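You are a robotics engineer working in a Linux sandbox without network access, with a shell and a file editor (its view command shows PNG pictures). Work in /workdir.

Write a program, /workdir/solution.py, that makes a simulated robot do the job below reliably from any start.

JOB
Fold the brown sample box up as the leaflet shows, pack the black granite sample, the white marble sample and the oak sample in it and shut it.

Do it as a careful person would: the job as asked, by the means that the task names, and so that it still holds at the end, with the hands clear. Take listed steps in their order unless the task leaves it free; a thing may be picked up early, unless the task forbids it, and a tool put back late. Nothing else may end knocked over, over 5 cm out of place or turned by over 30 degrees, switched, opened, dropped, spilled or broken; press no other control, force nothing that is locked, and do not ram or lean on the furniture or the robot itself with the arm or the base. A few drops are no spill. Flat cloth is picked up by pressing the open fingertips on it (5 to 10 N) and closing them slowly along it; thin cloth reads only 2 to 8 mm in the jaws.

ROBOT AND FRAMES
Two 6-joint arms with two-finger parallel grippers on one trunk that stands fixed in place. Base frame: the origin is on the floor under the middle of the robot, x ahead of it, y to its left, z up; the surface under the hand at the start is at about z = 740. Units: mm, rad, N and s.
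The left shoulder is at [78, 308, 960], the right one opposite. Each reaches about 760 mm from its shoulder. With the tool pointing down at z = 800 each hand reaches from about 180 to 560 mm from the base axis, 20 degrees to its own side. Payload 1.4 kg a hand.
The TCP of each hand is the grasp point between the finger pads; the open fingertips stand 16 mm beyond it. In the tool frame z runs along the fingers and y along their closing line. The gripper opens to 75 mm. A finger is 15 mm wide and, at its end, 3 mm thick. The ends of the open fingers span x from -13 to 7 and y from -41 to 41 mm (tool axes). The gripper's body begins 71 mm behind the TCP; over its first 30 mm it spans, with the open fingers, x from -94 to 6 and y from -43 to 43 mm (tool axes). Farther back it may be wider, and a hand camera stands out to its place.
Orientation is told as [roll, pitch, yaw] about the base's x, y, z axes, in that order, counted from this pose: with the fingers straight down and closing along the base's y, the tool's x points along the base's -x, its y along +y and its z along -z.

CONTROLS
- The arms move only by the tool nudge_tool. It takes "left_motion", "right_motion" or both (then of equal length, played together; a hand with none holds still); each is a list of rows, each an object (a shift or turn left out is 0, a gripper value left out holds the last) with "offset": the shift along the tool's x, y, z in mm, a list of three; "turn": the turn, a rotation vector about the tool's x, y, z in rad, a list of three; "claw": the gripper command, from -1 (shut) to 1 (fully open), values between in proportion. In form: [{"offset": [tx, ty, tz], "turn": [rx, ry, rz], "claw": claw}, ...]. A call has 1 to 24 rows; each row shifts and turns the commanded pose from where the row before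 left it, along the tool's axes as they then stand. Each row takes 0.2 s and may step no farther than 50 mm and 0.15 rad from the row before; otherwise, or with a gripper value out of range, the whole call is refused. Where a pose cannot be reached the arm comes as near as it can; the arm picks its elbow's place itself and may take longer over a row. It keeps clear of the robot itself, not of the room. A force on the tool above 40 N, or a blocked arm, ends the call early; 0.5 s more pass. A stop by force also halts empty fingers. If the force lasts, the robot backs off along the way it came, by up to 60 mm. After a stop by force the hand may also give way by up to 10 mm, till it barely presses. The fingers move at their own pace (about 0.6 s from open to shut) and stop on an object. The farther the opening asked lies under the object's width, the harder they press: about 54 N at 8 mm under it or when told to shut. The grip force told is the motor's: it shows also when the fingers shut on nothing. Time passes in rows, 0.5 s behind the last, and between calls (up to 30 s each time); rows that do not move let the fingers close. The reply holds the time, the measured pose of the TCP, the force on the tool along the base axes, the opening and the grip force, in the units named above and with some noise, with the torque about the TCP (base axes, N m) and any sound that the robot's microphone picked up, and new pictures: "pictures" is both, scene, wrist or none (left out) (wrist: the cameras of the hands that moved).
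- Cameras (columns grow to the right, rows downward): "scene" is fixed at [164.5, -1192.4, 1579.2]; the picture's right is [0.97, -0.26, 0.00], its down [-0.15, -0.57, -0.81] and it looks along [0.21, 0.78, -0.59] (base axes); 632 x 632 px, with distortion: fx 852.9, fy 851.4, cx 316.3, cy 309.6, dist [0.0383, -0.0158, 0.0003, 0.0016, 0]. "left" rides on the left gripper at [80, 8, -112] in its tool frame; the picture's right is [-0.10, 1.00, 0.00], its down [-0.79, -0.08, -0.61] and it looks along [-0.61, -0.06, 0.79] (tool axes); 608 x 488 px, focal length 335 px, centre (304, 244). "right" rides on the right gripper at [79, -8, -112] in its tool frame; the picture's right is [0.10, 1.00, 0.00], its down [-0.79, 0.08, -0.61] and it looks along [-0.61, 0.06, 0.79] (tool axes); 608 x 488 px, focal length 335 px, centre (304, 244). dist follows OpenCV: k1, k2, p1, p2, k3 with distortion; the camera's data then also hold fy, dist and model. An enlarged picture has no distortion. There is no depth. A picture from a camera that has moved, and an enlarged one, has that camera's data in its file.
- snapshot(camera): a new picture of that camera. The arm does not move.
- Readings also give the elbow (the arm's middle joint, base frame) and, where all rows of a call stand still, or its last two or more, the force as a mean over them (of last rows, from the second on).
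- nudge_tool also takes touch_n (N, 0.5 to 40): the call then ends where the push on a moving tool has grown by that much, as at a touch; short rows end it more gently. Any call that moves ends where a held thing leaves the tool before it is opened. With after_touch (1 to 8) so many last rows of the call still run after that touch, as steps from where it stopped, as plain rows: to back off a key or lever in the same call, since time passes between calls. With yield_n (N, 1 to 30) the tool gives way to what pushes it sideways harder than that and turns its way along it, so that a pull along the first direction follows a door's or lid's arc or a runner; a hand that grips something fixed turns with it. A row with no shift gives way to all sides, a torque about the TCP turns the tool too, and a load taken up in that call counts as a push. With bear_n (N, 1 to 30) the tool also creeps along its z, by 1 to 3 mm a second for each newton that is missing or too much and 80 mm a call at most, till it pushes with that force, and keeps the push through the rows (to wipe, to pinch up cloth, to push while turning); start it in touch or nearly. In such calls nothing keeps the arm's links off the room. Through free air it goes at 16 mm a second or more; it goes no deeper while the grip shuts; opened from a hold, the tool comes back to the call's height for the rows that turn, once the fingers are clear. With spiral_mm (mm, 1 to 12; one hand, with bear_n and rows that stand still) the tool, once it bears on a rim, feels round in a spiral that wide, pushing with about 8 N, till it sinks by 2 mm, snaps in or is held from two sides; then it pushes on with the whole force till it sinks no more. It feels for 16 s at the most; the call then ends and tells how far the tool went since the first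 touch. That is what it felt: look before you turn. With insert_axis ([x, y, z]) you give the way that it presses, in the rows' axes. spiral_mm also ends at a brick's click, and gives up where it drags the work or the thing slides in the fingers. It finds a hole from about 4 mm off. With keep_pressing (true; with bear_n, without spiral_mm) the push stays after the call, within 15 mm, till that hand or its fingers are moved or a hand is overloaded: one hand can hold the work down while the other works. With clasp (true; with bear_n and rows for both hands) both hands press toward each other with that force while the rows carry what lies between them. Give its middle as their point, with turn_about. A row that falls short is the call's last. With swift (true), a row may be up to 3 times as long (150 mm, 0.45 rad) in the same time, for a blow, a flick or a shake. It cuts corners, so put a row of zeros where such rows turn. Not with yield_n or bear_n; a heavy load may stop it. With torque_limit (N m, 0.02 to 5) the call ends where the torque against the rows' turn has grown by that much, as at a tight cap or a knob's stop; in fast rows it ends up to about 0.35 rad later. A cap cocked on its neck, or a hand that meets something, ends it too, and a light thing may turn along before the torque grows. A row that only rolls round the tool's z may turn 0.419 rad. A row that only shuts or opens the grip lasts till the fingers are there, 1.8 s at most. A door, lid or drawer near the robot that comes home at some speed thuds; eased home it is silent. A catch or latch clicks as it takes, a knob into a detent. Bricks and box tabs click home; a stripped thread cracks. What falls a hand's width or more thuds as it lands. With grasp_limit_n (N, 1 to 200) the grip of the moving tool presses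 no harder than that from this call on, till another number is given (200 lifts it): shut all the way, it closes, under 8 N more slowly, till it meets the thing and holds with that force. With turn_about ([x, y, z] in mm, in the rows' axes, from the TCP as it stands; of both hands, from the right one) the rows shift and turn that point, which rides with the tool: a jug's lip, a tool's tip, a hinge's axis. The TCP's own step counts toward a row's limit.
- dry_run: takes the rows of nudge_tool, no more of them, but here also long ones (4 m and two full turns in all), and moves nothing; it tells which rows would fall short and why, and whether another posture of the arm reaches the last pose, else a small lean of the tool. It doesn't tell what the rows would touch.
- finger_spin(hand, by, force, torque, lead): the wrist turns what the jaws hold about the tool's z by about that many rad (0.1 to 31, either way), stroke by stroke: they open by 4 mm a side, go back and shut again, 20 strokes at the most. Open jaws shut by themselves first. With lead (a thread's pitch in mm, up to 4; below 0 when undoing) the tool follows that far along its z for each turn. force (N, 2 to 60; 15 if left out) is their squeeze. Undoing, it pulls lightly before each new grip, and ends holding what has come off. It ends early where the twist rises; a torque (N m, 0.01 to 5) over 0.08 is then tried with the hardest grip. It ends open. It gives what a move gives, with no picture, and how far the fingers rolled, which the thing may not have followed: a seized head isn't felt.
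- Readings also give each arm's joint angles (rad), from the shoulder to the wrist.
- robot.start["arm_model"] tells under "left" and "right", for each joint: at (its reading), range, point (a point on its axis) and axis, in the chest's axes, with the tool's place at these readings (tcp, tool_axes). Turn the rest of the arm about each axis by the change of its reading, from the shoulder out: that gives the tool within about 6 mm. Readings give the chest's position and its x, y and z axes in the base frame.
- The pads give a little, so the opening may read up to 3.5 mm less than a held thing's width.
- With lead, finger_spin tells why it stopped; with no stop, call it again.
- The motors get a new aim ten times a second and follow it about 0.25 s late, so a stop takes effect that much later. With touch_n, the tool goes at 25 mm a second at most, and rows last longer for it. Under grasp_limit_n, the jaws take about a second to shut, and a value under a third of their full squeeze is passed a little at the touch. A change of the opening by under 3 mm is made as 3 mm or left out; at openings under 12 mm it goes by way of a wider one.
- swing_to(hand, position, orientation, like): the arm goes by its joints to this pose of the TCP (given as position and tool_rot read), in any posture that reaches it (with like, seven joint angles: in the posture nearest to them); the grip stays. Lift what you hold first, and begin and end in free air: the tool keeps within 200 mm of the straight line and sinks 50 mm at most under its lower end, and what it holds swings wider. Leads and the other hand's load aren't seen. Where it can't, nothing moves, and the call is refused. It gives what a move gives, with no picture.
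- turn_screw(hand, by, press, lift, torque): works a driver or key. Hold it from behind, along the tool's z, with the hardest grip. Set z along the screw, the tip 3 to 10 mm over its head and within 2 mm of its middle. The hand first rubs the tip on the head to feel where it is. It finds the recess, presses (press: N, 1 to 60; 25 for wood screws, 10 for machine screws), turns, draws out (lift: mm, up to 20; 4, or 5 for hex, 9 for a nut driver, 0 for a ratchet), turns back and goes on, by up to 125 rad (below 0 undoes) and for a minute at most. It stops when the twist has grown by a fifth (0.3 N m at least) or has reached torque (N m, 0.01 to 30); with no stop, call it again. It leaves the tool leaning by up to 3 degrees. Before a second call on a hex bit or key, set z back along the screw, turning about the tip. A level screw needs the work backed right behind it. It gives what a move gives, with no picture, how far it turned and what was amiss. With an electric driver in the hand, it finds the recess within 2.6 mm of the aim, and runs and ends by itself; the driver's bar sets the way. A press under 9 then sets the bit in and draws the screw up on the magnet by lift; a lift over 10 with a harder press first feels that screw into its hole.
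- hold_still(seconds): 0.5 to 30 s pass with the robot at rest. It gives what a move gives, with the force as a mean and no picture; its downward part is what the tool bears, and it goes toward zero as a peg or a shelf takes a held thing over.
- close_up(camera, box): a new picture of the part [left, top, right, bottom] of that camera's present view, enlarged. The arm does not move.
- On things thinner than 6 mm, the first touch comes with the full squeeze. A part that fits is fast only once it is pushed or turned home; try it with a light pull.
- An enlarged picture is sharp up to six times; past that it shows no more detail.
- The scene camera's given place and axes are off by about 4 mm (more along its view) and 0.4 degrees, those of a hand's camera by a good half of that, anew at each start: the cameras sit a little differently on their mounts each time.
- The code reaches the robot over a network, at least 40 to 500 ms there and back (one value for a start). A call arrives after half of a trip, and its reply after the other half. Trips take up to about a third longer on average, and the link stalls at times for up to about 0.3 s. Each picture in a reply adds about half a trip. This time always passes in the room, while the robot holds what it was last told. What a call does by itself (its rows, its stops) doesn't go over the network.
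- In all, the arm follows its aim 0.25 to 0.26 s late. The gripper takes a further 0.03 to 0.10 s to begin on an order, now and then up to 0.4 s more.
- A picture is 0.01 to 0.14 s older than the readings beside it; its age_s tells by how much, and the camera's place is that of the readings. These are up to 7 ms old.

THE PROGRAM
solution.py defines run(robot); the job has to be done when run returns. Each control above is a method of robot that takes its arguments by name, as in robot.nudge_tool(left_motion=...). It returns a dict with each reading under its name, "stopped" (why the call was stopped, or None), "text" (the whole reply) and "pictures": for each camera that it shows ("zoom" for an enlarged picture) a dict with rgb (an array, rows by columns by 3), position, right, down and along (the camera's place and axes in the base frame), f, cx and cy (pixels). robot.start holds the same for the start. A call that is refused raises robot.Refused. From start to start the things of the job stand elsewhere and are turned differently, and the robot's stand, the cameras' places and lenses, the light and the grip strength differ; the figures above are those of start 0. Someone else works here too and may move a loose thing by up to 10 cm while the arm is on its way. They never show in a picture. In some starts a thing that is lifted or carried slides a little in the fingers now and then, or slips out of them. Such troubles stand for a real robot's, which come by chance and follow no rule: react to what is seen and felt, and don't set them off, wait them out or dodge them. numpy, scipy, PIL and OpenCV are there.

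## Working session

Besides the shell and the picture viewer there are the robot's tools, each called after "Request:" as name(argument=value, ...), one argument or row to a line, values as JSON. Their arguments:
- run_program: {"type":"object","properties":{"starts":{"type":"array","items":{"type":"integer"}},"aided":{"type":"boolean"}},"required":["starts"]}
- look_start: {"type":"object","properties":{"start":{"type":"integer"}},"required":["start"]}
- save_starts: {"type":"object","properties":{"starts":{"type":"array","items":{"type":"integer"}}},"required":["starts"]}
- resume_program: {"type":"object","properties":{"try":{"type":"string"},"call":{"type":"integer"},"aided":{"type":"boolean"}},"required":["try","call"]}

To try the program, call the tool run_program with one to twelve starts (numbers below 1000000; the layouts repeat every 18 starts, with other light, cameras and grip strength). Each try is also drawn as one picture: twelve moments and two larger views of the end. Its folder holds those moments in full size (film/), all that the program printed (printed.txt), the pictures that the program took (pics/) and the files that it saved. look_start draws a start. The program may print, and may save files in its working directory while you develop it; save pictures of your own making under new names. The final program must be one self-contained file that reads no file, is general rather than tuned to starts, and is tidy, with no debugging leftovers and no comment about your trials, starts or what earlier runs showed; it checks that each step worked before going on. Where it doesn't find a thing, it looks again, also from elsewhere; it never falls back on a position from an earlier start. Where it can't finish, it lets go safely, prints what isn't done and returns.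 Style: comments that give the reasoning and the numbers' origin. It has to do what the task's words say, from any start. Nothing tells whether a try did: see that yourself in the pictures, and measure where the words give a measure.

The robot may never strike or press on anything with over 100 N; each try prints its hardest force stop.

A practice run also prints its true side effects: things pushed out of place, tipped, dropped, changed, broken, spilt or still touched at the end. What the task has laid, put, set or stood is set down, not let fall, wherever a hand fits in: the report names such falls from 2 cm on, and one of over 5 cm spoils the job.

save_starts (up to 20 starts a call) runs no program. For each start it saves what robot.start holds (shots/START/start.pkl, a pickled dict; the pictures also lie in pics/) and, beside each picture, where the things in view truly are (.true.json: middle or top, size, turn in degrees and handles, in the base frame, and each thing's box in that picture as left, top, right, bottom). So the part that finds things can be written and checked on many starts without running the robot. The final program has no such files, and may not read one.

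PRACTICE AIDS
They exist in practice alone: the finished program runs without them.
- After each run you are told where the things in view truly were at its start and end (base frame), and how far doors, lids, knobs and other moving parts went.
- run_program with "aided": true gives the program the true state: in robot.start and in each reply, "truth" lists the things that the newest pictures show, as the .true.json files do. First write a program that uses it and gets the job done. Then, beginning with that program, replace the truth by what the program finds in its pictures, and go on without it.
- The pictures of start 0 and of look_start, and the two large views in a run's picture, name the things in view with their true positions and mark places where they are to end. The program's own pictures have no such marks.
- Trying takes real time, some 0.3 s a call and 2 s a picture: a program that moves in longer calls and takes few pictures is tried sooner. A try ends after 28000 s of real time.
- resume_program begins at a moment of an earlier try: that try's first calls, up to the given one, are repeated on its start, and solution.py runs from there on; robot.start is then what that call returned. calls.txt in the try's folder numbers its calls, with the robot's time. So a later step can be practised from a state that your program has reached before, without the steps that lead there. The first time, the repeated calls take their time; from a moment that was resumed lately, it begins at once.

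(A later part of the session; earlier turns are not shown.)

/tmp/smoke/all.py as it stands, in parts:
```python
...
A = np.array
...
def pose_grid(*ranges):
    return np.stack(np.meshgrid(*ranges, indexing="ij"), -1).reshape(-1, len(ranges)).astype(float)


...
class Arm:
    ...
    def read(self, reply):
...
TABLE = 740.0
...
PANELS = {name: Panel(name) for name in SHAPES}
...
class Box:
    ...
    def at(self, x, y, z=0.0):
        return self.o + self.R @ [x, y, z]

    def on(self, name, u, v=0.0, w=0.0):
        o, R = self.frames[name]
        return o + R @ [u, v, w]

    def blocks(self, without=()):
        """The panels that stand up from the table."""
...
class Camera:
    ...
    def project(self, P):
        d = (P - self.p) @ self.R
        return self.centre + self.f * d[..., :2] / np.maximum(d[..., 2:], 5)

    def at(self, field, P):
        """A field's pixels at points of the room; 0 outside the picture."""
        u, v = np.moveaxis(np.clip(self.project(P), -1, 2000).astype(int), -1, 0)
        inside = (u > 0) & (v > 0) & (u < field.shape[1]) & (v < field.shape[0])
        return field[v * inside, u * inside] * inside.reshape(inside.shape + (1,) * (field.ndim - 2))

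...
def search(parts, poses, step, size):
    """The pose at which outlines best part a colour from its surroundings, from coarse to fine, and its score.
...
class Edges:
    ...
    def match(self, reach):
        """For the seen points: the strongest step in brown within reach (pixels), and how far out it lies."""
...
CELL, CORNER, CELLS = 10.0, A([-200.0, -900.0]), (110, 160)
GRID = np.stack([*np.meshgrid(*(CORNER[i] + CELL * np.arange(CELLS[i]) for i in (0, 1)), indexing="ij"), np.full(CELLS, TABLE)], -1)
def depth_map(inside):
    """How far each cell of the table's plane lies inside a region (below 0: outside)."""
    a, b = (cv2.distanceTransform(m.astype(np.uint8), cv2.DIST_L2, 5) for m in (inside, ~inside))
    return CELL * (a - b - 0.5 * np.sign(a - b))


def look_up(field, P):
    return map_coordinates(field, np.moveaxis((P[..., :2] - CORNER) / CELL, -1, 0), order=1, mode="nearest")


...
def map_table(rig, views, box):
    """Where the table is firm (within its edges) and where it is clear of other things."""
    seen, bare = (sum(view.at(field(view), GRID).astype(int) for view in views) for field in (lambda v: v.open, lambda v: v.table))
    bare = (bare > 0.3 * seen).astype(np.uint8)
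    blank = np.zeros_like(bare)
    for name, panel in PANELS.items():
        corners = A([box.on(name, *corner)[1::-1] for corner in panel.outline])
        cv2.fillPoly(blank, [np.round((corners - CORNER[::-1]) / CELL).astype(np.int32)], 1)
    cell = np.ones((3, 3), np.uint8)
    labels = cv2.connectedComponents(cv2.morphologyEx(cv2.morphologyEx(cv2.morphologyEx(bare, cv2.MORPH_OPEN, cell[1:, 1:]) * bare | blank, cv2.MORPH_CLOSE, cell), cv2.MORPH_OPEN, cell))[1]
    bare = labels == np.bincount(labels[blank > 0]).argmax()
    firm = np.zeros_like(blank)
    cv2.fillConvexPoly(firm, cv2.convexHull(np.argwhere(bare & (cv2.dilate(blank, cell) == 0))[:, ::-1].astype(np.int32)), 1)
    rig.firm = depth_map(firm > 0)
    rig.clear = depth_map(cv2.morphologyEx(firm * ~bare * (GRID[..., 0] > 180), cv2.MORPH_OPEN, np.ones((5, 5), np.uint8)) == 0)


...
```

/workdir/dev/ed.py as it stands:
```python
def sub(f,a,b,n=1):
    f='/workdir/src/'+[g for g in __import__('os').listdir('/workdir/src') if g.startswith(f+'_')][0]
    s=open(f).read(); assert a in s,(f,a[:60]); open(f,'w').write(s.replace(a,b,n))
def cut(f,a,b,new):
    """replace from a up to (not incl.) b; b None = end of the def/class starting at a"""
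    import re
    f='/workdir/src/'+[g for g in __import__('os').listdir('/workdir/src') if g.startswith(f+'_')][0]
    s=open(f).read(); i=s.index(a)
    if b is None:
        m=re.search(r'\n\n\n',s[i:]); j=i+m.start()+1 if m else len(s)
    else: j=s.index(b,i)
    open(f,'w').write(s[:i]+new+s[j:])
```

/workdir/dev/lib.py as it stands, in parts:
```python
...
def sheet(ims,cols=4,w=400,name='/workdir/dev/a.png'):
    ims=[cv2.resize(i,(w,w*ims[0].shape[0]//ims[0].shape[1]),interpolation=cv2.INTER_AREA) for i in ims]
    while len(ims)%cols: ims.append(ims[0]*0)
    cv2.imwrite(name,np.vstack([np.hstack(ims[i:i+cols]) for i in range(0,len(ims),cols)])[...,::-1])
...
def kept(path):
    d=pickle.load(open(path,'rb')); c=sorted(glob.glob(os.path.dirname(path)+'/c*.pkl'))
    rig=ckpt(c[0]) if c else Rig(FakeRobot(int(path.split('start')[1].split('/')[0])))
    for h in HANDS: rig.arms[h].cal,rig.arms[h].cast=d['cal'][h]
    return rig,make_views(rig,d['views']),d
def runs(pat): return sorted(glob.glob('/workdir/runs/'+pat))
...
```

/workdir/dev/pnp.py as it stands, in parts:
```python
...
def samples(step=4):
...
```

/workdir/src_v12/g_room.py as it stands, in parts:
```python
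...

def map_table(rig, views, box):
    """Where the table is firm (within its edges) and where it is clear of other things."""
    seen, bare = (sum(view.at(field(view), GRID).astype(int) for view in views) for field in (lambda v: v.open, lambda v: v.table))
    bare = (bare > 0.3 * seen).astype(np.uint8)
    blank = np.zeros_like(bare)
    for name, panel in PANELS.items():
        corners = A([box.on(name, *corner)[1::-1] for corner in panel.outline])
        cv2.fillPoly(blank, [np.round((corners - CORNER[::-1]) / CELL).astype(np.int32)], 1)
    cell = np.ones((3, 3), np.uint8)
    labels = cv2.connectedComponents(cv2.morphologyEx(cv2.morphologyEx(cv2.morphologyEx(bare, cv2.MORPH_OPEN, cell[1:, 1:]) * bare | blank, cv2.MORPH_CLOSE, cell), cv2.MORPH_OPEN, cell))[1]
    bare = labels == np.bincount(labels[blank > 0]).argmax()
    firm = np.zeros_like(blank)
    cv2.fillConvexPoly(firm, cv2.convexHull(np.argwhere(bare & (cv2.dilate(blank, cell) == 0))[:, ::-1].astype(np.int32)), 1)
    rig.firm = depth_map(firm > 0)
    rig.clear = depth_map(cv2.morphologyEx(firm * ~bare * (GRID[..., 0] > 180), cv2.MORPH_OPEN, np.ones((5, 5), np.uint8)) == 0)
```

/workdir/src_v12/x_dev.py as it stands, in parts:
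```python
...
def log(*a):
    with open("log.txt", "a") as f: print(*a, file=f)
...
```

```bash
cd /workdir; cp -r src src_v13; cat > dev/t1.py <<'E'
exec(open('/workdir/dev/lib.py').read())
rig,views,d=kept(runs('076_start61/v*_survey.pkl')[0])
P=pose_grid(range(280,371,10),range(-600,-430,10),[TABLE])
ims=[]
for i,v in enumerate(views):
    s=v.at(v.open,P).mean(); t=v.at(v.table,P).mean()
    if s>0.05:
        print(i,v.arm.name,round(s,2),round(t,2),np.round([np.median(v.at(v.warmth,P)[v.at(v.open,P)>0])*100,np.median(v.at(v.green,P)[v.at(v.open,P)>0])*100]))
        im=v.rgb.copy(); im[v.open==0]//=2
        for uv in v.project(P): cv2.circle(im,uv.astype(int),1,(255,0,0),-1)
        ims.append(im); ims.append(np.dstack([v.table*255]*3).astype(np.uint8))
sheet(ims[:8],4,380)
E
python3 dev/t1.py
```

```text
0 right 1.0 1.0 [ 2. -1.]
6 left 1.0 0.0 [ 10. -14.]
9 left 1.0 0.0 [ 10. -14.]
10 left 0.1 0.1 [-4.  1.]
11 left 0.46 0.0 [ 10. -14.]
12 left 1.0 0.05 [  7. -11.]
13 left 1.0 0.08 [  7. -11.]
15 right 0.22 0.22 [ 4. -2.]
18 right 0.28 0.28 [ 3. -2.]
```

View /workdir/dev/a.png

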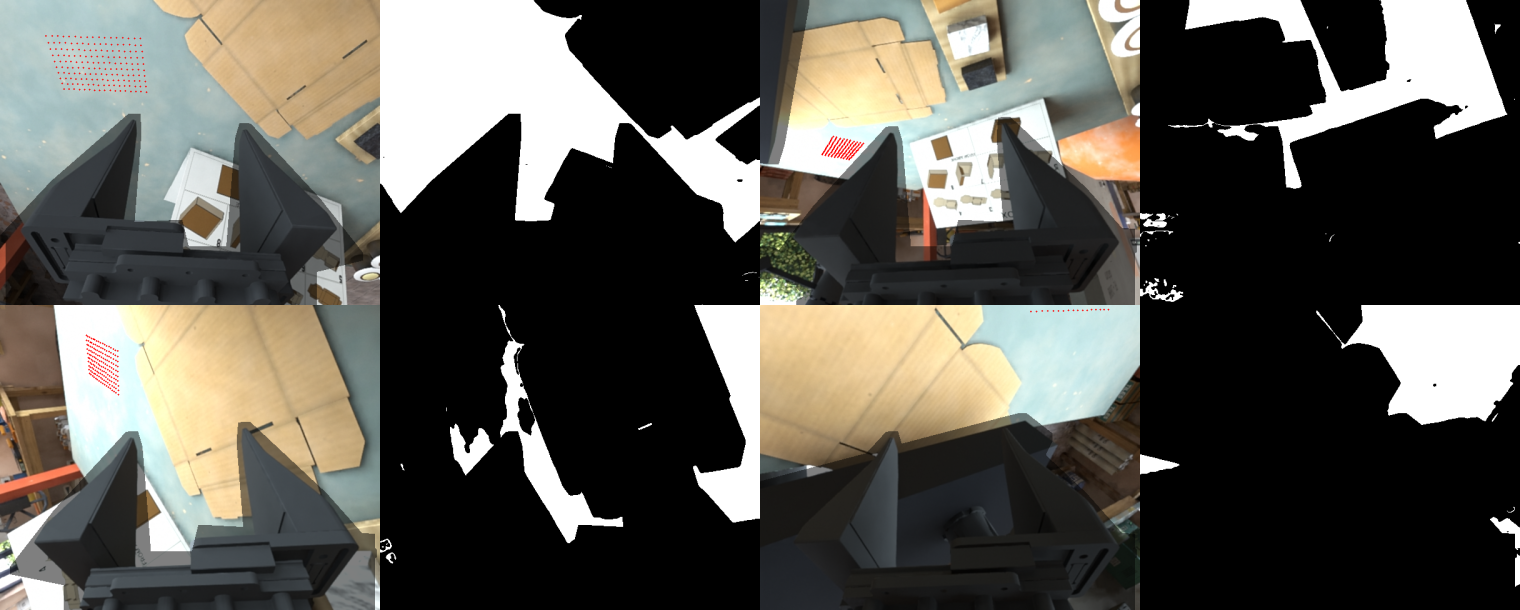

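```bash
cd /workdir; python3 - <<'E'
exec(open('dev/ed.py').read())
sub('g','''    seen, bare = (sum(view.at(field(view), GRID).astype(int) for view in views) for field in (lambda v: v.open, lambda v: v.table))
    bare = (bare > 0.3 * seen).astype(np.uint8)''','''    # Glare turns the table pure white, so such pixels tell nothing.
    seen = sum(view.at((view.open > 0) & (view.table | (view.light < 259)), GRID).astype(int) for view in views)
    bare = (sum(view.at(view.table, GRID).astype(int) for view in views) > 0.3 * seen).astype(np.uint8)''')
E
cat > dev/maps2.py <<'E'
exec(open('/workdir/dev/lib.py').read())
ims=[]
for f in runs(sys.argv[1]+'/v*_survey.pkl'):
    rig,views,d=kept(f); map_table(rig,views,rig.box); pat=f.split('/')[-2]
    S=0.3
    px=lambda P: np.c_[(600-P[...,1])*S,(850-P[...,0])*S].astype(np.int32)
    yy,xx=np.meshgrid(600-np.arange(int(1400*S))/S,850-np.arange(int(900*S))/S)
    P=np.stack([xx,yy],-1)
    im=np.zeros(xx.shape+(3,),np.uint8); im[look_up(rig.firm,P[...,::1])>0]=(200,200,200); im[look_up(rig.clear,P)<0]=(200,80,80)
    b=rig.box
    for name,p in PANELS.items(): cv2.polylines(im,[px(A([b.on(name,*k) for k in p.outline]))],True,(0,0,255),1)
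    for k,s in rig.samples.items(): cv2.circle(im,px(s[None,:2])[0],5,(255,255,0),1)
    for c,half,R in rig.blocks: cv2.polylines(im,[px(A([c+R@(half*[i,j,1]) for i,j in ((-1,-1),(-1,1),(1,1),(1,-1))]))],True,(0,255,255),1)
    for x in range(0,801,200): cv2.putText(im,str(x),(0,int((850-x)*S)),0,0.4,(255,255,255))
    cv2.putText(im,pat,(50,20),0,0.5,(255,255,255))
    ims.append(im)
sheet(ims,4,420)
E
python3 dev/maps2.py '07[36]*'
```

```text
(no output)
```

View /workdir/dev/a.png

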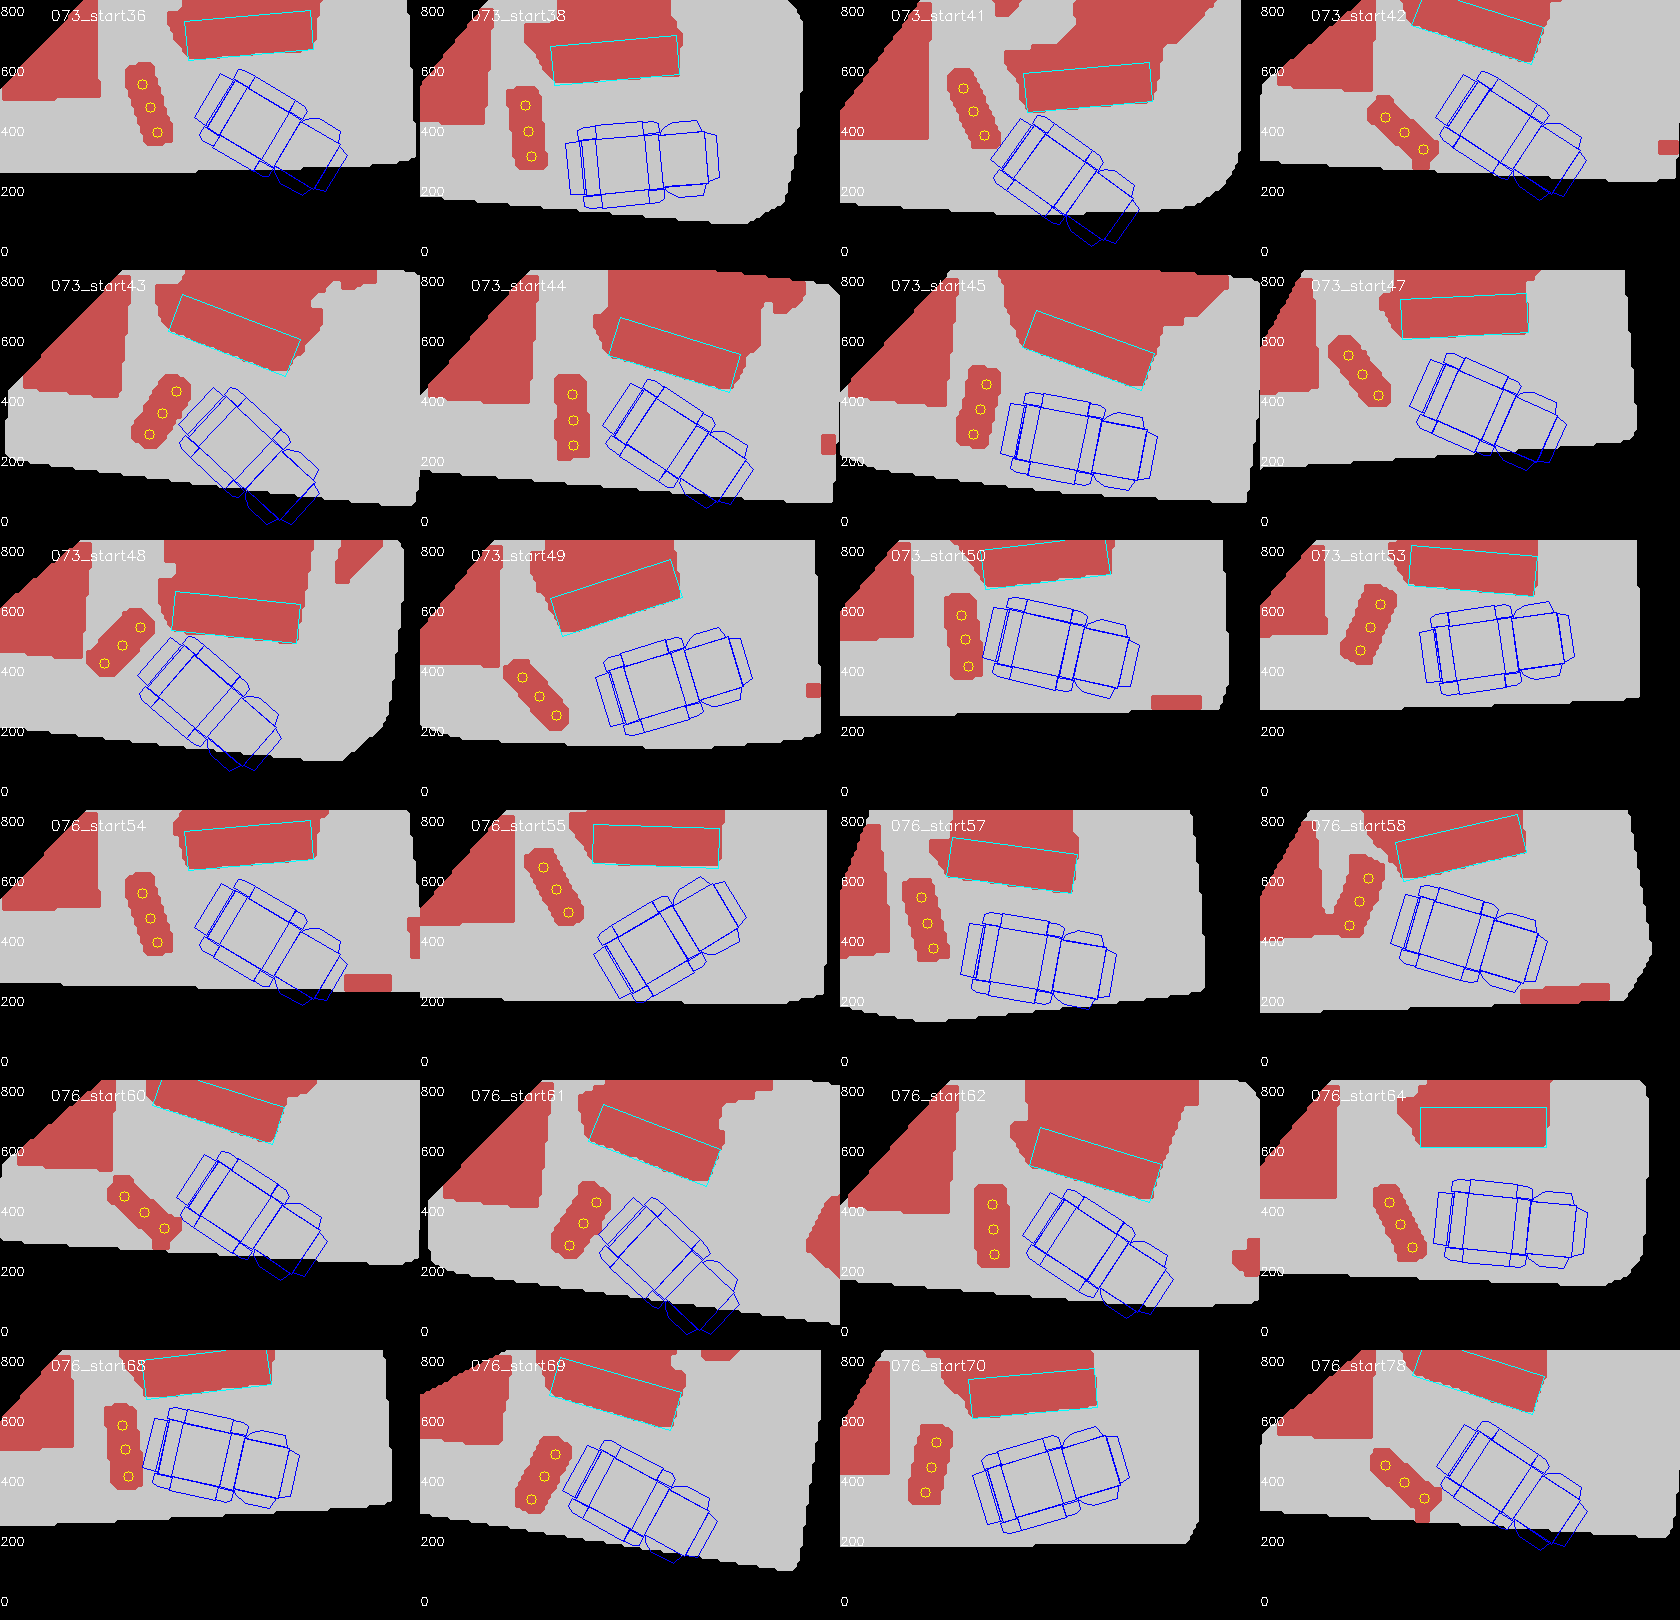

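```bash
cd /workdir; python3 - <<'E'
exec(open('dev/ed.py').read())
cut('g','def map_table',None,'''def map_table(rig, views, box):
    """Where the table is firm (within its edges) and where it is clear of other things."""
    def morph(mask, how, size):
        return cv2.morphologyEx(mask.astype(np.uint8), how, np.ones((size, size), np.uint8))
    # Glare turns the table pure white, so such pixels tell nothing.
    seen = sum(view.at((view.open > 0) & (view.table | (view.light < 259)), GRID).astype(int) for view in views)
    bare = sum(view.at(view.table, GRID).astype(int) for view in views) > 0.3 * seen
    blank = np.zeros(CELLS, np.uint8)
    for name, panel in PANELS.items():
        corners = A([box.on(name, *corner)[1::-1] for corner in panel.outline])
        cv2.fillPoly(blank, [np.round((corners - CORNER[::-1]) / CELL).astype(np.int32)], 1)
    beside = morph(blank, cv2.MORPH_DILATE, 3) == 0
    # The near edge is the straight line that best parts table from floor.
    x, y = GRID[..., 0], GRID[..., 1]
    votes = np.where(bare, 1, -1) * (seen > 0) * beside * (np.abs(y) < 600)
    bare &= max((x > at + slope * y for at, slope in pose_grid(range(350, -1, -10), np.arange(-0.2, 0.21, 0.02))), key=lambda side: votes[side].sum())
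    labels = cv2.connectedComponents(morph(morph(morph(bare, cv2.MORPH_OPEN, 2) * bare | blank, cv2.MORPH_CLOSE, 3), cv2.MORPH_OPEN, 3))[1]
    bare = labels == np.bincount(labels[blank > 0]).argmax()
    firm = np.zeros_like(blank)
    cv2.fillConvexPoly(firm, cv2.convexHull(np.argwhere(bare & beside)[:, ::-1].astype(np.int32)), 1)
    rig.firm = depth_map(firm > 0)
    rig.clear = depth_map(morph(firm * ~bare * (x > 180), cv2.MORPH_OPEN, 5) == 0)
''')
E
python3 dev/maps2.py '07[36]*'; python3 -c "
import cv2;i=cv2.imread('/workdir/dev/a.png');cv2.imwrite('/workdir/dev/a.png',cv2.resize(i,None,fx=.7,fy=.7,interpolation=cv2.INTER_AREA))"; cat dev/rolls.py; python3 dev/rolls.py '076_start60*' 40 1;  python3 dev/rolls.py '076_start55*' 60
```

```text
import sys,re,glob
sys.path.insert(0,'/workdir/dev'); from lg import blocks
# rolls.py glob maxcall [first]
for f in sorted(glob.glob('/workdir/runs/%s/log.txt'%sys.argv[1])):
    ang={'ffe':0,'nfe':0}
    for b in blocks(f):
        roll=b[0].startswith('STEP front wall') and any('stance' in l for l in b) and not any('choose' in l for l in b); seq=[]; k=-99
        a0=dict(ang)
        for l in b:
            if 'glance' in l: k=0
            if 'FAILED' in l: seq.append(l.split("'")[1][-12:]); k+=1000
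            if l.startswith('     '):
                k+=1; new=re.findall(r' ([a-z]{2,})(-?\d+)(?= |$)',l)
                for n,v in new: ang[n]=int(v)
                x=re.search(r'\((.*?)\) e\((.*?)\) w([\d.]+) g(-?\d+) F(-?\d+)',l)
                if x and 6<=k<=int(sys.argv[2]): seq.append('(%s w%.0f g%s F%s)%s'%(','.join('%.0f'%float(v) for v in x[1].split(',')),float(x[3]),x[4],x[5],'/'.join(str(ang.get(n,0)) for n in ('front','top','inner')))+('e%d,%d'%(ang['ffe'],ang['nfe']))*(max(ang['ffe'],ang['nfe'])>92)+'CLICK'*('click' in l))
        if roll:
            print(f.split('start')[1].split('/')[0],b[0].split()[4],' '.join('%s%d'%(n,a0.get(n,0)) for n in ('top','inner','fs','ns','ffe','nfe')),*seq,'n%d'%(k%1000),'CLICK'*('click' in ''.join(b)))
            if len(sys.argv)>3: break
60 339 top12 inner-1 fs81 ns80 ffe75 nfe92 (5,57,53 w29 g0 F10)93/56/26e109,110 (4,66,48 w51 g0 F8)91/53/44e97,97 (-13,74,8 w52 g2 F3)88/56/89 t up") [ n13 
55 339 top16 inner0 fs82 ns83 ffe80 nfe93 (1,63,48 w31 g13 F12)92/40/56e104,105 (3,66,39 w51 g0 F7)91/48/64e95,95 (5,68,14 w47 g1 F3)87/48/87 (6,67,12 w37 g4 F0)87/36/102 (3,64,14 w42 g4 F-1)85/36/90 (-1,69,21 w49 g1 F-1)77/31/72 (-12,71,24 w44 g54 F8)77/8/101 (-13,71,25 w44 g54 F8)77/8/101 (-13,71,25 w44 g54 F8)77/8/101 (-14,72,25 w44 g54 F8)77/8/101 (-13,72,24 w44 g54 F14)77/8/102 (-13,72,24 w44 g54 F19)77/8/102 (-16,72,21 w44 g54 F32)77/8/104 (-17,72,20 w44 g54 F30)77/8/105 (-25,69,4 w53 g0 F4)68/33/86 as cut short n28 
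55 384 top25 inner61 fs82 ns83 ffe86 nfe91 (56,70,26 w30 g1 F4)88/42/101 (-51,65,20 w30 g2 F6)88/42/107 (-51,65,20 w30 g1 F8)88/42/107 (-50,65,20 w28 g4 F13)89/43/108 (-51,64,19 w28 g4 F28)89/58/94 (-51,65,16 w37 g0 F27)91/88/63 (-52,65,20 w37 g1 F-2)87/68/78 (-52,74,19 w10 g18 F-0)90/71/109 (-54,73,19 w9 g26 F18)90/71/109 (-53,72,20 w9 g27 F28)90/71/109 (-54,73,17 w10 g4 F27)90/89/92CLICK (-55,84,17 w34 g0 F-2)90/89/90 (-51,80,116 w34 g0 F-3)90/89/90 (6,-69,74 w60 g0 F-3)90/89/90 (19,95,206 w75 g0 F2)90/89/90 n20 CLICK
```

View /workdir/dev/a.png

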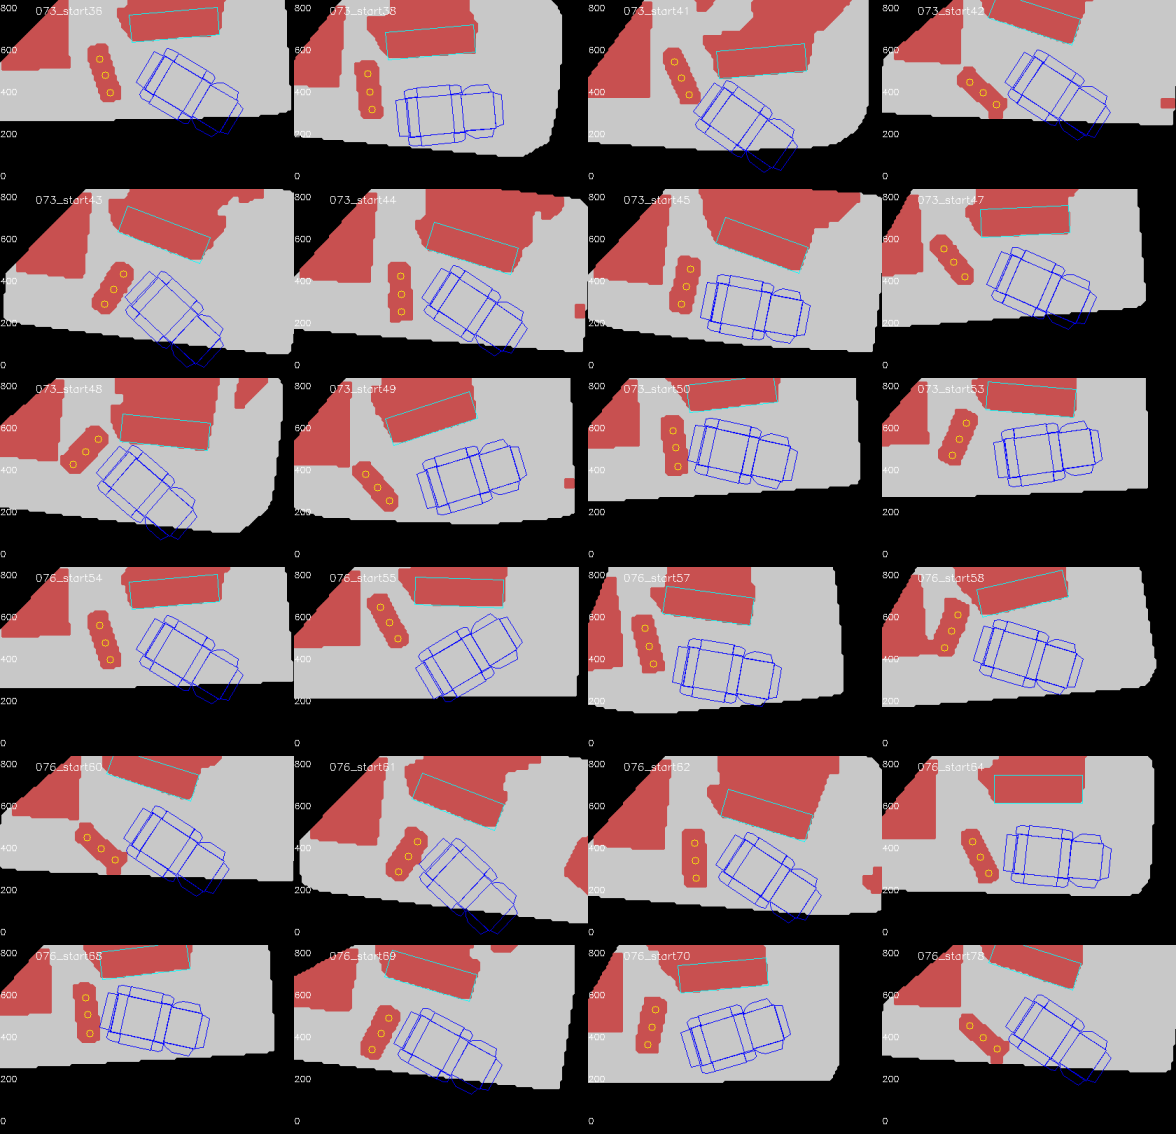

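```bash
cd /workdir; python3 dev/rolls.py '076_*' 12 | cut -c1-420
```

```text
55 339 top16 inner0 fs82 ns83 ffe80 nfe93 (1,63,48 w31 g13 F12)92/40/56e104,105 (3,66,39 w51 g0 F7)91/48/64e95,95 (5,68,14 w47 g1 F3)87/48/87 (6,67,12 w37 g4 F0)87/36/102 (3,64,14 w42 g4 F-1)85/36/90 (-1,69,21 w49 g1 F-1)77/31/72 (-12,71,24 w44 g54 F8)77/8/101 as cut short n28 
55 384 top25 inner61 fs82 ns83 ffe86 nfe91 (56,70,26 w30 g1 F4)88/42/101 (-51,65,20 w30 g2 F6)88/42/107 (-51,65,20 w30 g1 F8)88/42/107 (-50,65,20 w28 g4 F13)89/43/108 (-51,64,19 w28 g4 F28)89/58/94 (-51,65,16 w37 g0 F27)91/88/63 (-52,65,20 w37 g1 F-2)87/68/78 n20 CLICK
57 441 top12 inner-1 fs81 ns82 ffe79 nfe91 (-1,60,50 w29 g2 F12)92/62/23e108,108 (-1,70,46 w51 g0 F9)92/69/28e98,98 (-1,70,28 w51 g1 F7)91/98/29e93,93 (-0,75,8 w38 g3 F9)91/98/59 (-1,65,18 w36 g2 F0)88/92/47 (-2,64,22 w42 g0 F-1)88/87/45 (-57,67,24 w30 g2 F2)88/94/49 as cut short n42 
57 511 top55 inner55 fs82 ns81 ffe88 nfe87 (53,71,25 w29 g0 F3)86/67/75 (-59,70,23 w29 g1 F3)88/73/75 (-61,69,20 w29 g0 F7)88/73/75 (-61,69,20 w28 g0 F11)90/87/65 (-61,69,18 w28 g0 F25)90/89/63 (-62,71,18 w37 g0 F26)90/90/61 (-62,69,24 w38 g0 F-2)87/78/65 n22 CLICK
58 376 top5 inner12 fs84 ns82 ffe85 nfe93 (-1,68,34 w28 g1 F9)90/40/92 (-1,69,22 w43 g1 F6)88/40/99 (-27,68,13 w30 g5 F2)88/36/113 (-36,68,14 w30 g4 F0)88/36/113 (-37,68,14 w30 g4 F-1)88/36/113 (-37,68,14 w30 g5 F0)88/36/113 (-37,68,13 w30 g4 F8)88/36/113 n27 CLICK
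60 339 top12 inner-1 fs81 ns80 ffe75 nfe92 (5,57,53 w29 g0 F10)93/56/26e109,110 (4,66,48 w51 g0 F8)91/53/44e97,97 (-13,74,8 w52 g2 F3)88/56/89 t up") [ n13 
60 387 top30 inner45 fs81 ns80 ffe86 nfe89 (2,69,28 w29 g1 F1)88/44/96 (1,71,26 w29 g2 F4)88/44/96 (-52,69,21 w30 g2 F1)88/49/99 (-55,68,20 w29 g1 F6)88/49/99 (-55,68,21 w27 g4 F12)88/49/102 (-55,69,17 w27 g4 F25)88/63/90 (-55,70,14 w37 g0 F25)91/88/61 n24 CLICK
62 357 top12 inner0 fs82 ns82 ffe76 nfe91 (52,65,42 w30 g4 F8)91/39/69e94,94 (53,70,35 w49 g0 F10)91/39/81e94,94 (55,69,17 w44 g1 F10)88/41/100 (55,66,10 w36 g2 F-2)88/40/103 (52,63,16 w42 g5 F-3)87/31/100 (49,67,25 w48 g1 F-1)78/21/57 (-4,83,18 w32 g21 F9)66/20/52 as cut short n185 
62 591 top20 inner56 fs82 ns82 ffe86 nfe91 (49,72,30 w45 g51 F4)77/6/117e92,96 t up") [ n12 
62 641 top18 inner65 fs82 ns82 ffe86 nfe91 (-47,72,21 w47 g52 F2)70/13/104e102,104 (-55,70,21 w46 g52 F4)72/13/104e104,106 (-56,70,20 w46 g52 F9)72/13/104e103,105 (-56,71,21 w46 g52 F12)67/17/104e96,99 (-58,73,18 w46 g51 F27)67/17/104e92,95 (-58,73,18 w46 g51 F28)67/17/104 (-56,74,22 w47 g7 F-3)65/23/92 as cut short n36 
62 727 top20 inner65 fs82 ns82 ffe86 nfe91 (9,68,30 w29 g1 F2)89/31/106 (8,69,29 w29 g0 F5)89/31/106 (7,73,18 w39 g0 F8)89/36/110 (5,66,24 w36 g0 F2)89/33/104 (-53,67,21 w29 g2 F2)89/34/114 (-53,68,20 w29 g1 F7)89/34/114 (-54,71,20 w28 g0 F12)90/41/116 n24 CLICK
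64 318 top14 inner0 fs80 ns81 ffe80 nfe92 (5,56,55 w29 g0 F10)93/64/17e115,116 (2,64,49 w52 g0 F9)91/69/26e99,99 (-10,67,20 w52 g2 F6)91/98/37e93,93 (45,66,18 w29 g3 F4)91/98/53 (61,66,24 w28 g3 F2)89/96/49 (62,66,24 w28 g2 F5)89/96/48 (62,66,23 w28 g2 F12)89/96/52 n42 CLICK
68 400 top16 inner0 fs82 ns80 ffe78 nfe91 (1,54,57 w29 g0 F12)94/42/35e112,114 (1,64,58 w51 g0 F11)92/26/56e100,100 (1,64,55 w51 g0 F14)92/22/67e99,100 (0,65,52 w51 g0 F18)92/20/72e99,99 (1,63,46 w51 g0 F19)91/17/86e94,94 (0,64,40 w51 g0 F22)91/17/94 ts on an ear n18 
68 456 top20 inner48 fs82 ns80 ffe87 nfe90 (6,69,35 w32 g15 F6)89/24/102 (4,71,27 w44 g1 F9)89/34/99 (6,71,3 w38 g3 F6)89/34/107 (5,67,8 w37 g12 F-0)89/30/105 (5,66,11 w43 g4 F0)85/30/93 as cut short n21 
68 495 top21 inner59 fs82 ns80 ffe87 nfe88 (3,74,24 w42 g50 F3)78/6/117e89,96 (-10,69,24 w39 g46 F6)83/1/124e89,96 (-13,69,24 w39 g55 F4)83/0/126e89,96 (-15,69,24 w38 g52 F4)84/0/126e89,96 (-19,70,24 w38 g50 F4)84/0/128e89,96 (-20,69,21 w37 g45 F12)86/-2/130e89,96 (-20,69,21 w36 g52 F14)86/-4/132e89,96 as cut short n77 
68 598 top11 inner78 fs82 ns80 ffe87 nfe88 (-1,78,14 w44 g57 F0)67/12/90 (-1,75,15 w44 g56 F-0)71/12/86 (-1,72,16 w44 g18 F-2)75/10/84 (-0,69,24 w48 g0 F0)75/10/78 (-14,86,26 w43 g56 F8)59/13/93 (-20,86,28 w43 g56 F6)58/13/93 (-35,89,32 w32 g15 F7)61/6/74 as cut short n44 
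68 694 top11 inner78 fs82 ns80 ffe87 nfe91 (-2,80,19 w42 g56 F1)63/11/83 (-2,77,20 w42 g34 F-0)68/11/79 (-23,78,25 w33 g22 F9)72/9/62 (-23,78,26 w33 g23 F7)73/9/61 (-23,78,26 w33 g22 F9)73/9/61 (-23,78,26 w33 g22 F7)73/9/61 (-23,77,25 w33 g23 F14)73/9/61 as cut short n21 
68 726 top11 inner78 fs82 ns75 ffe87 nfe91 (2,81,17 w41 g56 F0)66/11/78 (1,78,18 w41 g34 F0)70/11/75 (4,74,26 w42 g0 F2)73/8/66 (-23,80,24 w32 g12 F10)76/7/60 (-23,79,24 w32 g17 F8)76/7/60 (-23,79,25 w32 g17 F9)76/7/60 (-24,79,25 w32 g16 F10)76/7/60 as cut short n16 
69 314 top13 inner0 fs83 ns80 ffe80 nfe88 (-3,62,48 w31 g10 F12)92/54/38e108,108 (-2,69,40 w51 g0 F8)91/56/57e95,95 (-4,75,17 w48 g0 F6)88/58/91 (-3,69,15 w36 g0 F2)88/56/92 (-4,64,20 w42 g2 F-0)85/48/83 (-33,66,14 w30 g3 F-0)89/32/117 (-45,68,16 w30 g1 F4)89/35/117 n33 CLICK
70 327 top16 inner0 fs82 ns82 ffe80 nfe91 (3,63,49 w31 g13 F11)92/42/52e105,106 (3,67,43 w52 g0 F8)91/50/57e95,95 (3,70,28 w49 g1 F7)91/50/82e93,93 (1,75,4 w39 g3 F8)89/50/104 (2,66,11 w36 g2 F-0)87/42/98 (1,67,13 w37 g4 F-6)87/42/98 (2,65,15 w42 g2 F1)85/41/88 as cut short n18 
70 358 top26 inner55 fs82 ns82 ffe88 nfe89 (2,74,28 w43 g47 F5)75/10/113 (2,73,27 w43 g47 F13)75/10/113 (-9,68,28 w42 g50 F10)79/6/118 (-10,68,28 w41 g49 F8)79/6/118 (-13,68,28 w41 g47 F8)79/6/119 (-23,66,28 w40 g40 F6)81/4/123 (-22,65,21 w36 g48 F9)85/0/131 as cut short n25 
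70 402 top12 inner76 fs82 ns82 ffe86 nfe87 (0,79,16 w46 g50 F-1)67/16/93 (0,77,16 w46 g49 F-0)70/16/93 (0,74,18 w46 g31 F-2)74/12/91 (1,71,24 w48 g1 F-1)76/13/77 (-12,87,24 w44 g50 F10)57/24/88 (-15,86,25 w44 g50 F9)57/24/88 (-24,86,28 w44 g50 F8)57/24/87 as cut short n65 
70 496 top18 inner76 fs82 ns82 ffe88 nfe90 (0,79,15 w45 g49 F1)66/16/93 (0,76,16 w45 g48 F0)71/13/93 (0,73,17 w45 g26 F-1)75/11/90 (-1,71,24 w48 g1 F0)76/13/77 (-8,77,22 w44 g49 F11)67/17/85 (-10,79,21 w44 g50 F10)64/21/85 (-18,81,23 w44 g50 F11)64/21/85 as cut short n24 
70 547 top18 inner76 fs82 ns82 ffe88 nfe88 (1,79,17 w44 g50 F2)60/18/87 (1,76,19 w44 g50 F0)63/18/85 (1,72,20 w44 g16 F0)69/16/82 (-7,77,18 w44 g49 F10)60/21/87 (-13,78,20 w44 g48 F8)60/21/87 (-21,79,22 w44 g48 F8)60/21/87 (-27,79,24 w44 g48 F7)60/21/87 as cut short n26 
70 606 top18 inner76 fs82 ns82 ffe88 nfe89 do_step n0 
78 325 top16 inner0 fs83 ns82 ffe82 nfe93 (5,64,51 w29 g2 F8)92/45/46e104,104 (5,66,39 w52 g0 F6)91/53/58e95,95 (-5,81,5 w46 g1 F8)88/62/98 (-0,67,4 w36 g0 F-0)87/54/90 (0,65,11 w43 g6 F-5)84/43/83 (3,64,23 w48 g2 F-0)82/38/70 (18,68,21 w43 g47 F9)82/2/111 as cut short n45 
78 415 top20 inner70 fs83 ns82 ffe82 nfe87 (-1,96,17 w27 g1 F2)58/16/58 t up") [ n11 
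78 464 top17 inner65 fs83 ns82 ffe82 nfe92 (-2,86,14 w41 g53 F2)59/24/73 t up") [ n11 
78 502 top20 inner70 fs83 ns82 ffe82 nfe92 (-2,69,24 w29 g4 F3)89/34/109 (49,70,17 w28 g1 F6)89/37/113 (51,70,18 w28 g2 F6)89/37/113 (51,70,18 w28 g1 F10)89/37/113 (51,68,20 w29 g4 F13)89/41/108 (50,70,17 w28 g2 F28)89/48/103 (51,66,17 w37 g1 F28)88/52/90 n34 CLICK
```

```bash
cd /workdir; cat > dev/lids.py <<'E'
import sys,re,glob
sys.path.insert(0,'/workdir/dev'); from lg import blocks
for f in sorted(glob.glob('/workdir/runs/%s/log.txt'%sys.argv[1])):
    ang={}
    for b in blocks(f):
        roll=b[0].startswith('STEP back wall') and any('stance' in l for l in b) and not any('choose' in l for l in b); seq=[]; k=-99
        a0=dict(ang)
        for l in b:
            if 'glance' in l: k=0
            if 'FAILED' in l: seq.append(l.split("'")[1][-12:]); k+=1000
            if l.startswith('     '):
                k+=1; new=re.findall(r' ([a-z]{2,})(-?\d+)(?= |$)',l)
                for n,v in new: ang[n]=int(v)
                s='/'.join(str(ang.get(n,0)) for n in ('back','lid','flap'))
                if k>=6 and (not seq or seq[-1]!=s): seq.append(s)
        if roll: print(f.split('start')[1].split('/')[0],b[0].split()[4],' '.join('%s%d'%(n,a0.get(n,0)) for n in ('fbe','nbe')),*seq[:9])
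E
python3 dev/lids.py '07[36]_*'; grep -h "  look" runs/07[36]*/log.txt | python3 -c "
import sys,re,numpy as np
s=[eval(re.search(r'\[.*?\]',l)[0]) for l in sys.stdin]
m=np.array([np.mean(x) for x in s]); print(len(m),np.round(np.sort(m)[:30],2))"; grep -h "  look" runs/076_start54/log.txt | tail -8 | cut -c1-120
```

```text
36 649 fbe87 nbe86 0/0/93 0/13/47 0/1/51 0/0/50 16/0/50 16/11/50 16/16/50 16/3/50 40/3/50
38 519 fbe87 nbe88 0/0/94 43/13/49 43/1/52 43/0/50 15/0/50 73/12/50 90/17/50 90/4/50 40/4/50
41 617 fbe83 nbe88 0/0/92 0/17/50 0/4/52 0/4/49 14/4/49 14/16/49 14/5/49 40/5/49
45 540 fbe82 nbe88 0/0/90 0/30/46 0/11/51 0/11/48 9/11/48 9/41/48 72/41/48 72/18/48 32/18/48
47 511 fbe84 nbe85 0/0/93 0/14/49 0/1/54 0/0/50 14/0/50 14/12/50 14/14/50 14/0/50 40/0/50
48 485 fbe86 nbe86 0/0/91 0/14/49 0/1/53 0/1/48 14/1/48 72/12/48 90/16/48 90/3/48 40/3/48
49 457 fbe85 nbe86 0/0/92 0/14/50 0/1/53 0/0/49 14/0/49 14/12/49 14/15/49 14/3/49 40/3/49
53 497 fbe87 nbe88 0/0/94 42/13/50 42/1/54 42/1/50 14/1/50 72/11/50 90/16/50 90/4/50 40/4/50
55 525 fbe83 nbe87 0/0/92 0/22/47 0/7/51 0/7/49 12/7/49 12/22/49 12/22/48 12/8/48 38/8/48
57 728 fbe87 nbe85 0/0/93 0/13/48 0/1/52 0/0/49 15/0/49 15/11/49 15/14/36 15/0/38 40/0/38
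58 538 fbe82 nbe92 0/0/75 0/37/46 0/15/52 0/15/41 5/15/41 5/71/41 5/85/57 5/38/81 5/38/42
58 563 fbe82 nbe92 out of reach 5/38/42
58 581 fbe82 nbe92 out of reach 5/38/42
58 598 fbe82 nbe91 out of reach 5/37/42
58 629 fbe82 nbe91 out of reach 5/37/42
58 634 fbe82 nbe91 5/44/42 5/54/42 5/33/42 5/80/42 5/88/62 5/26/105 5/33/53 4/33/53
60 585 fbe88 nbe88 0/0/89 41/14/51 41/1/54 41/0/48 14/0/48 14/12/48 14/16/48 14/4/48 40/4/48
64 528 fbe82 nbe88 0/0/94 0/28/43 0/10/50 10/10/50 10/32/50 10/14/50 35/14/50
69 480 fbe86 nbe89 0/0/92 0/14/51 0/1/54 0/1/49 14/1/49 14/12/49 14/15/49 14/2/49 40/2/49
78 698 fbe86 nbe87 0/0/93 0/13/48 0/1/52 0/0/49 15/0/49 15/12/49 15/16/49 15/3/49 40/3/49
714 [0.22 0.23 0.26 0.27 0.27 0.29 0.31 0.32 0.35 0.35 0.36 0.38 0.38 0.39
 0.41 0.45 0.46 0.46 0.47 0.48 0.49 0.52 0.55 0.57 0.58 0.6  0.69 0.69
 0.72 0.72]
  look 764 lllrl [0.61, 0.5, 0.48, 0.28, 0.36] [ 462.1   54.4 -342.1]  | err [ 252.3  220.8 -474.2]  cpu20.3
  look 789 lllrr [0.06, 0.1, 0.8, 0.38, 0.4] [ 461.4   65.  -341.9] ns89 | err [ 251.7  231.5 -474. ]  cpu22.0
  look 805 rrrrl [0.5, 0.53, 0.62, 0.46, 0.21] [ 461.8   64.5 -341.6]  | err [ 252.   231.  -473.7]  cpu22.4
  look 828 lllrr [0.2, 0.11, 0.95, 0.17, 0.52] [ 462.7   61.2 -342.1] ns87 | err [ 252.9  227.7 -474.3]  cpu22.4
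  look 851 lllrr [0.51, 0.59, 0.37, 0.5, 0.38] [ 463.4   56.5 -342.4]  | err [ 253.6  223.  -474.5]  cpu22.3
  look 872 rrrrr [0.16, 0.17, 0.5, 0.3, 0.15] [ 553.6   58.8 -302.4] ns84 | err [ 342.8  225.3 -434.6]  cpu20.7
  look 888 rrrrr [0.16, 0.42, 0.38, 0.29, 0.37] [ 507.    71.8 -341.2]  | err [ 296.2  238.3 -473.3]  cpu22.1
  look 904 rrlll [0.13, 0.1, 0.43, 0.23, 0.44] [ 496.9   66.5 -340.7]  | err [ 286.1  233.  -472.9]  cpu20.4
```

```bash
cd /workdir; cat > dev/ears.py <<'E'
import sys,re,glob
sys.path.insert(0,'/workdir/dev'); from lg import blocks
for f in sorted(glob.glob('/workdir/runs/%s/log.txt'%sys.argv[1])):
    out=[]
    for b in blocks(f):
        m=re.match(r'STEP (\w+) (\w+) ear',b[0])
        if m and any('stance' in l for l in b) and not any('choose' in l for l in b):
            n=m[1][0]+m[2][0]+'e'
            v=[int(x) for l in b if l.startswith('     ') for x in re.findall(' %s(-?\d+)'%n,l)]
            lk=[re.findall(' %s(-?\d+)'%n,l.split('|')[0]) for l in b if l.startswith('  look')]
            h=[l.split()[1][0] for l in b if 'glance' in l]
            out.append('%s%s:%s>%s(%s)'%(n,''.join(h).upper(),max(v) if v else '',v[-1] if v else '',lk[-1][0] if lk and lk[-1] else ''))
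    print(f.split('start')[1].split('/')[0],*out[:7])
E
python3 dev/ears.py '07[36]_*'; for f in runs/07[36]*/log.txt; do grep -h "  look" $f | python3 -c "
import sys,re,numpy as np
m=[round(float(np.mean(eval(re.search(r'\[.*?\]',l)[0]))),2) for l in sys.stdin]
if min(m)<.8: print('$f'[5:16],[x for x in m if x<.8][:8])"; done
```

```text
36 fbeR:154>87(87) nbeR:153>86(88) ffeL:153>86(86) nfeL:158>89(96)
38 fbeR:154>87(86) nbe:>() nbeR:156>88(90) ffeL:156>88(88) nfeL:161>90(93)
41 fbeR:147>83(84) nbeR:155>88(89) ffeL:155>87(89) nfeL:156>88(88)
42 fbeR:148>83(83) nbeR:152>86(86) ffeL:156>88(88) nfeL:162>92(96)
43 fbeR:152>86(86) nbe:>() nbe:>() nbe:>() nbe:>() nbe:>() nbe:>()
44 fbeR:150>84(84) nbe:>() nbe:>() nbe:>() nbe:>() nbe:>() nbe:>()
45 fbeR:147>82(83) nbeR:156>88(87) ffeL:154>86(85) nfeL:162>91(92)
47 fbeR:150>84(84) nbeR:152>85(87) ffeL:154>86(88) nfeL:162>92(94)
48 fbeR:153>86(86) nbeR:152>86(85) ffeL:156>88(89) nfeL:160>90(93)
49 fbeR:152>85(83) nbe:>() nbeR:153>86(87) ffeL:154>86(86) nfeL:161>90(93)
50 fbeR:150>84(83) nbeR:156>87(87) ffeL:152>85(84) nfeL:156>88(90)
53 fbeR:155>87(87) nbeR:156>88(90) ffeL:156>88(88) nfeL:158>89(91)
54 fbeR:151>85(84) nbeR:155>87(88) ffeR:2>2(1) ffeL:>(109)
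55 fbeR:147>83(83) nbeR:157>88(89) ffeL:154>87(86) nfeL:164>93(90)
57 fbeR:155>87(86) nbeR:152>85(87) ffeL:156>88(88) nfeL:162>91(93)
58 fbeR:145>82(82) nbeL:164>92(92) ffeL:152>85(86) nfeLM:>() nfeL:164>93(94)
60 fbeR:156>88(88) nbeR:156>88(88) ffeL:153>86(86) nfeR:163>92(91)
61 fbeR:154>86(86) nbe:>() nbe:>() nbe:>() nbe:>() nbe:>() nbe:>()
62 fbeR:154>87(86) nbeR:157>89(90) ffeL:153>86(86) nfeL:161>91(93)
64 fbeR:146>82(83) nbeR:157>88(89) ffeL:157>88(89) nfeL:162>92(93)
68 fbeR:157>89(87) nbeR:152>85(87) ffeL:4>4(6) ffeL:156>87(87) nfeL:162>91(94)
69 fbeR:152>86(86) nbeR:157>89(89) ffeL:157>88(88) nfeL:156>88(91)
70 fbeR:156>87(86) nbeR:161>91(90) ffeL:158>88(88) nfeL:162>91(93)
78 fbeR:154>86(86) nbeR:157>88(90) ffeL:147>82(81) nfeL:165>93(91)
073_start44 [0.79]
073_start45 [0.78]
073_start53 [0.77]
076_start54 [0.23, 0.38, 0.49, 0.36, 0.27, 0.46, 0.31, 0.58]
076_start58 [0.57]
076_start62 [0.79, 0.69]
076_start68 [0.72]
076_start70 [0.72, 0.6, 0.79]/workdir/dev/ears.py:9: SyntaxWarning: invalid escape sequence '\d'
  v=[int(x) for l in b if l.startswith('     ') for x in re.findall(' %s(-?\d+)'%n,l)]
/workdir/dev/ears.py:10: SyntaxWarning: invalid escape sequence '\d'
  lk=[re.findall(' %s(-?\d+)'%n,l.split('|')[0]) for l in b if l.startswith('  look')]
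```

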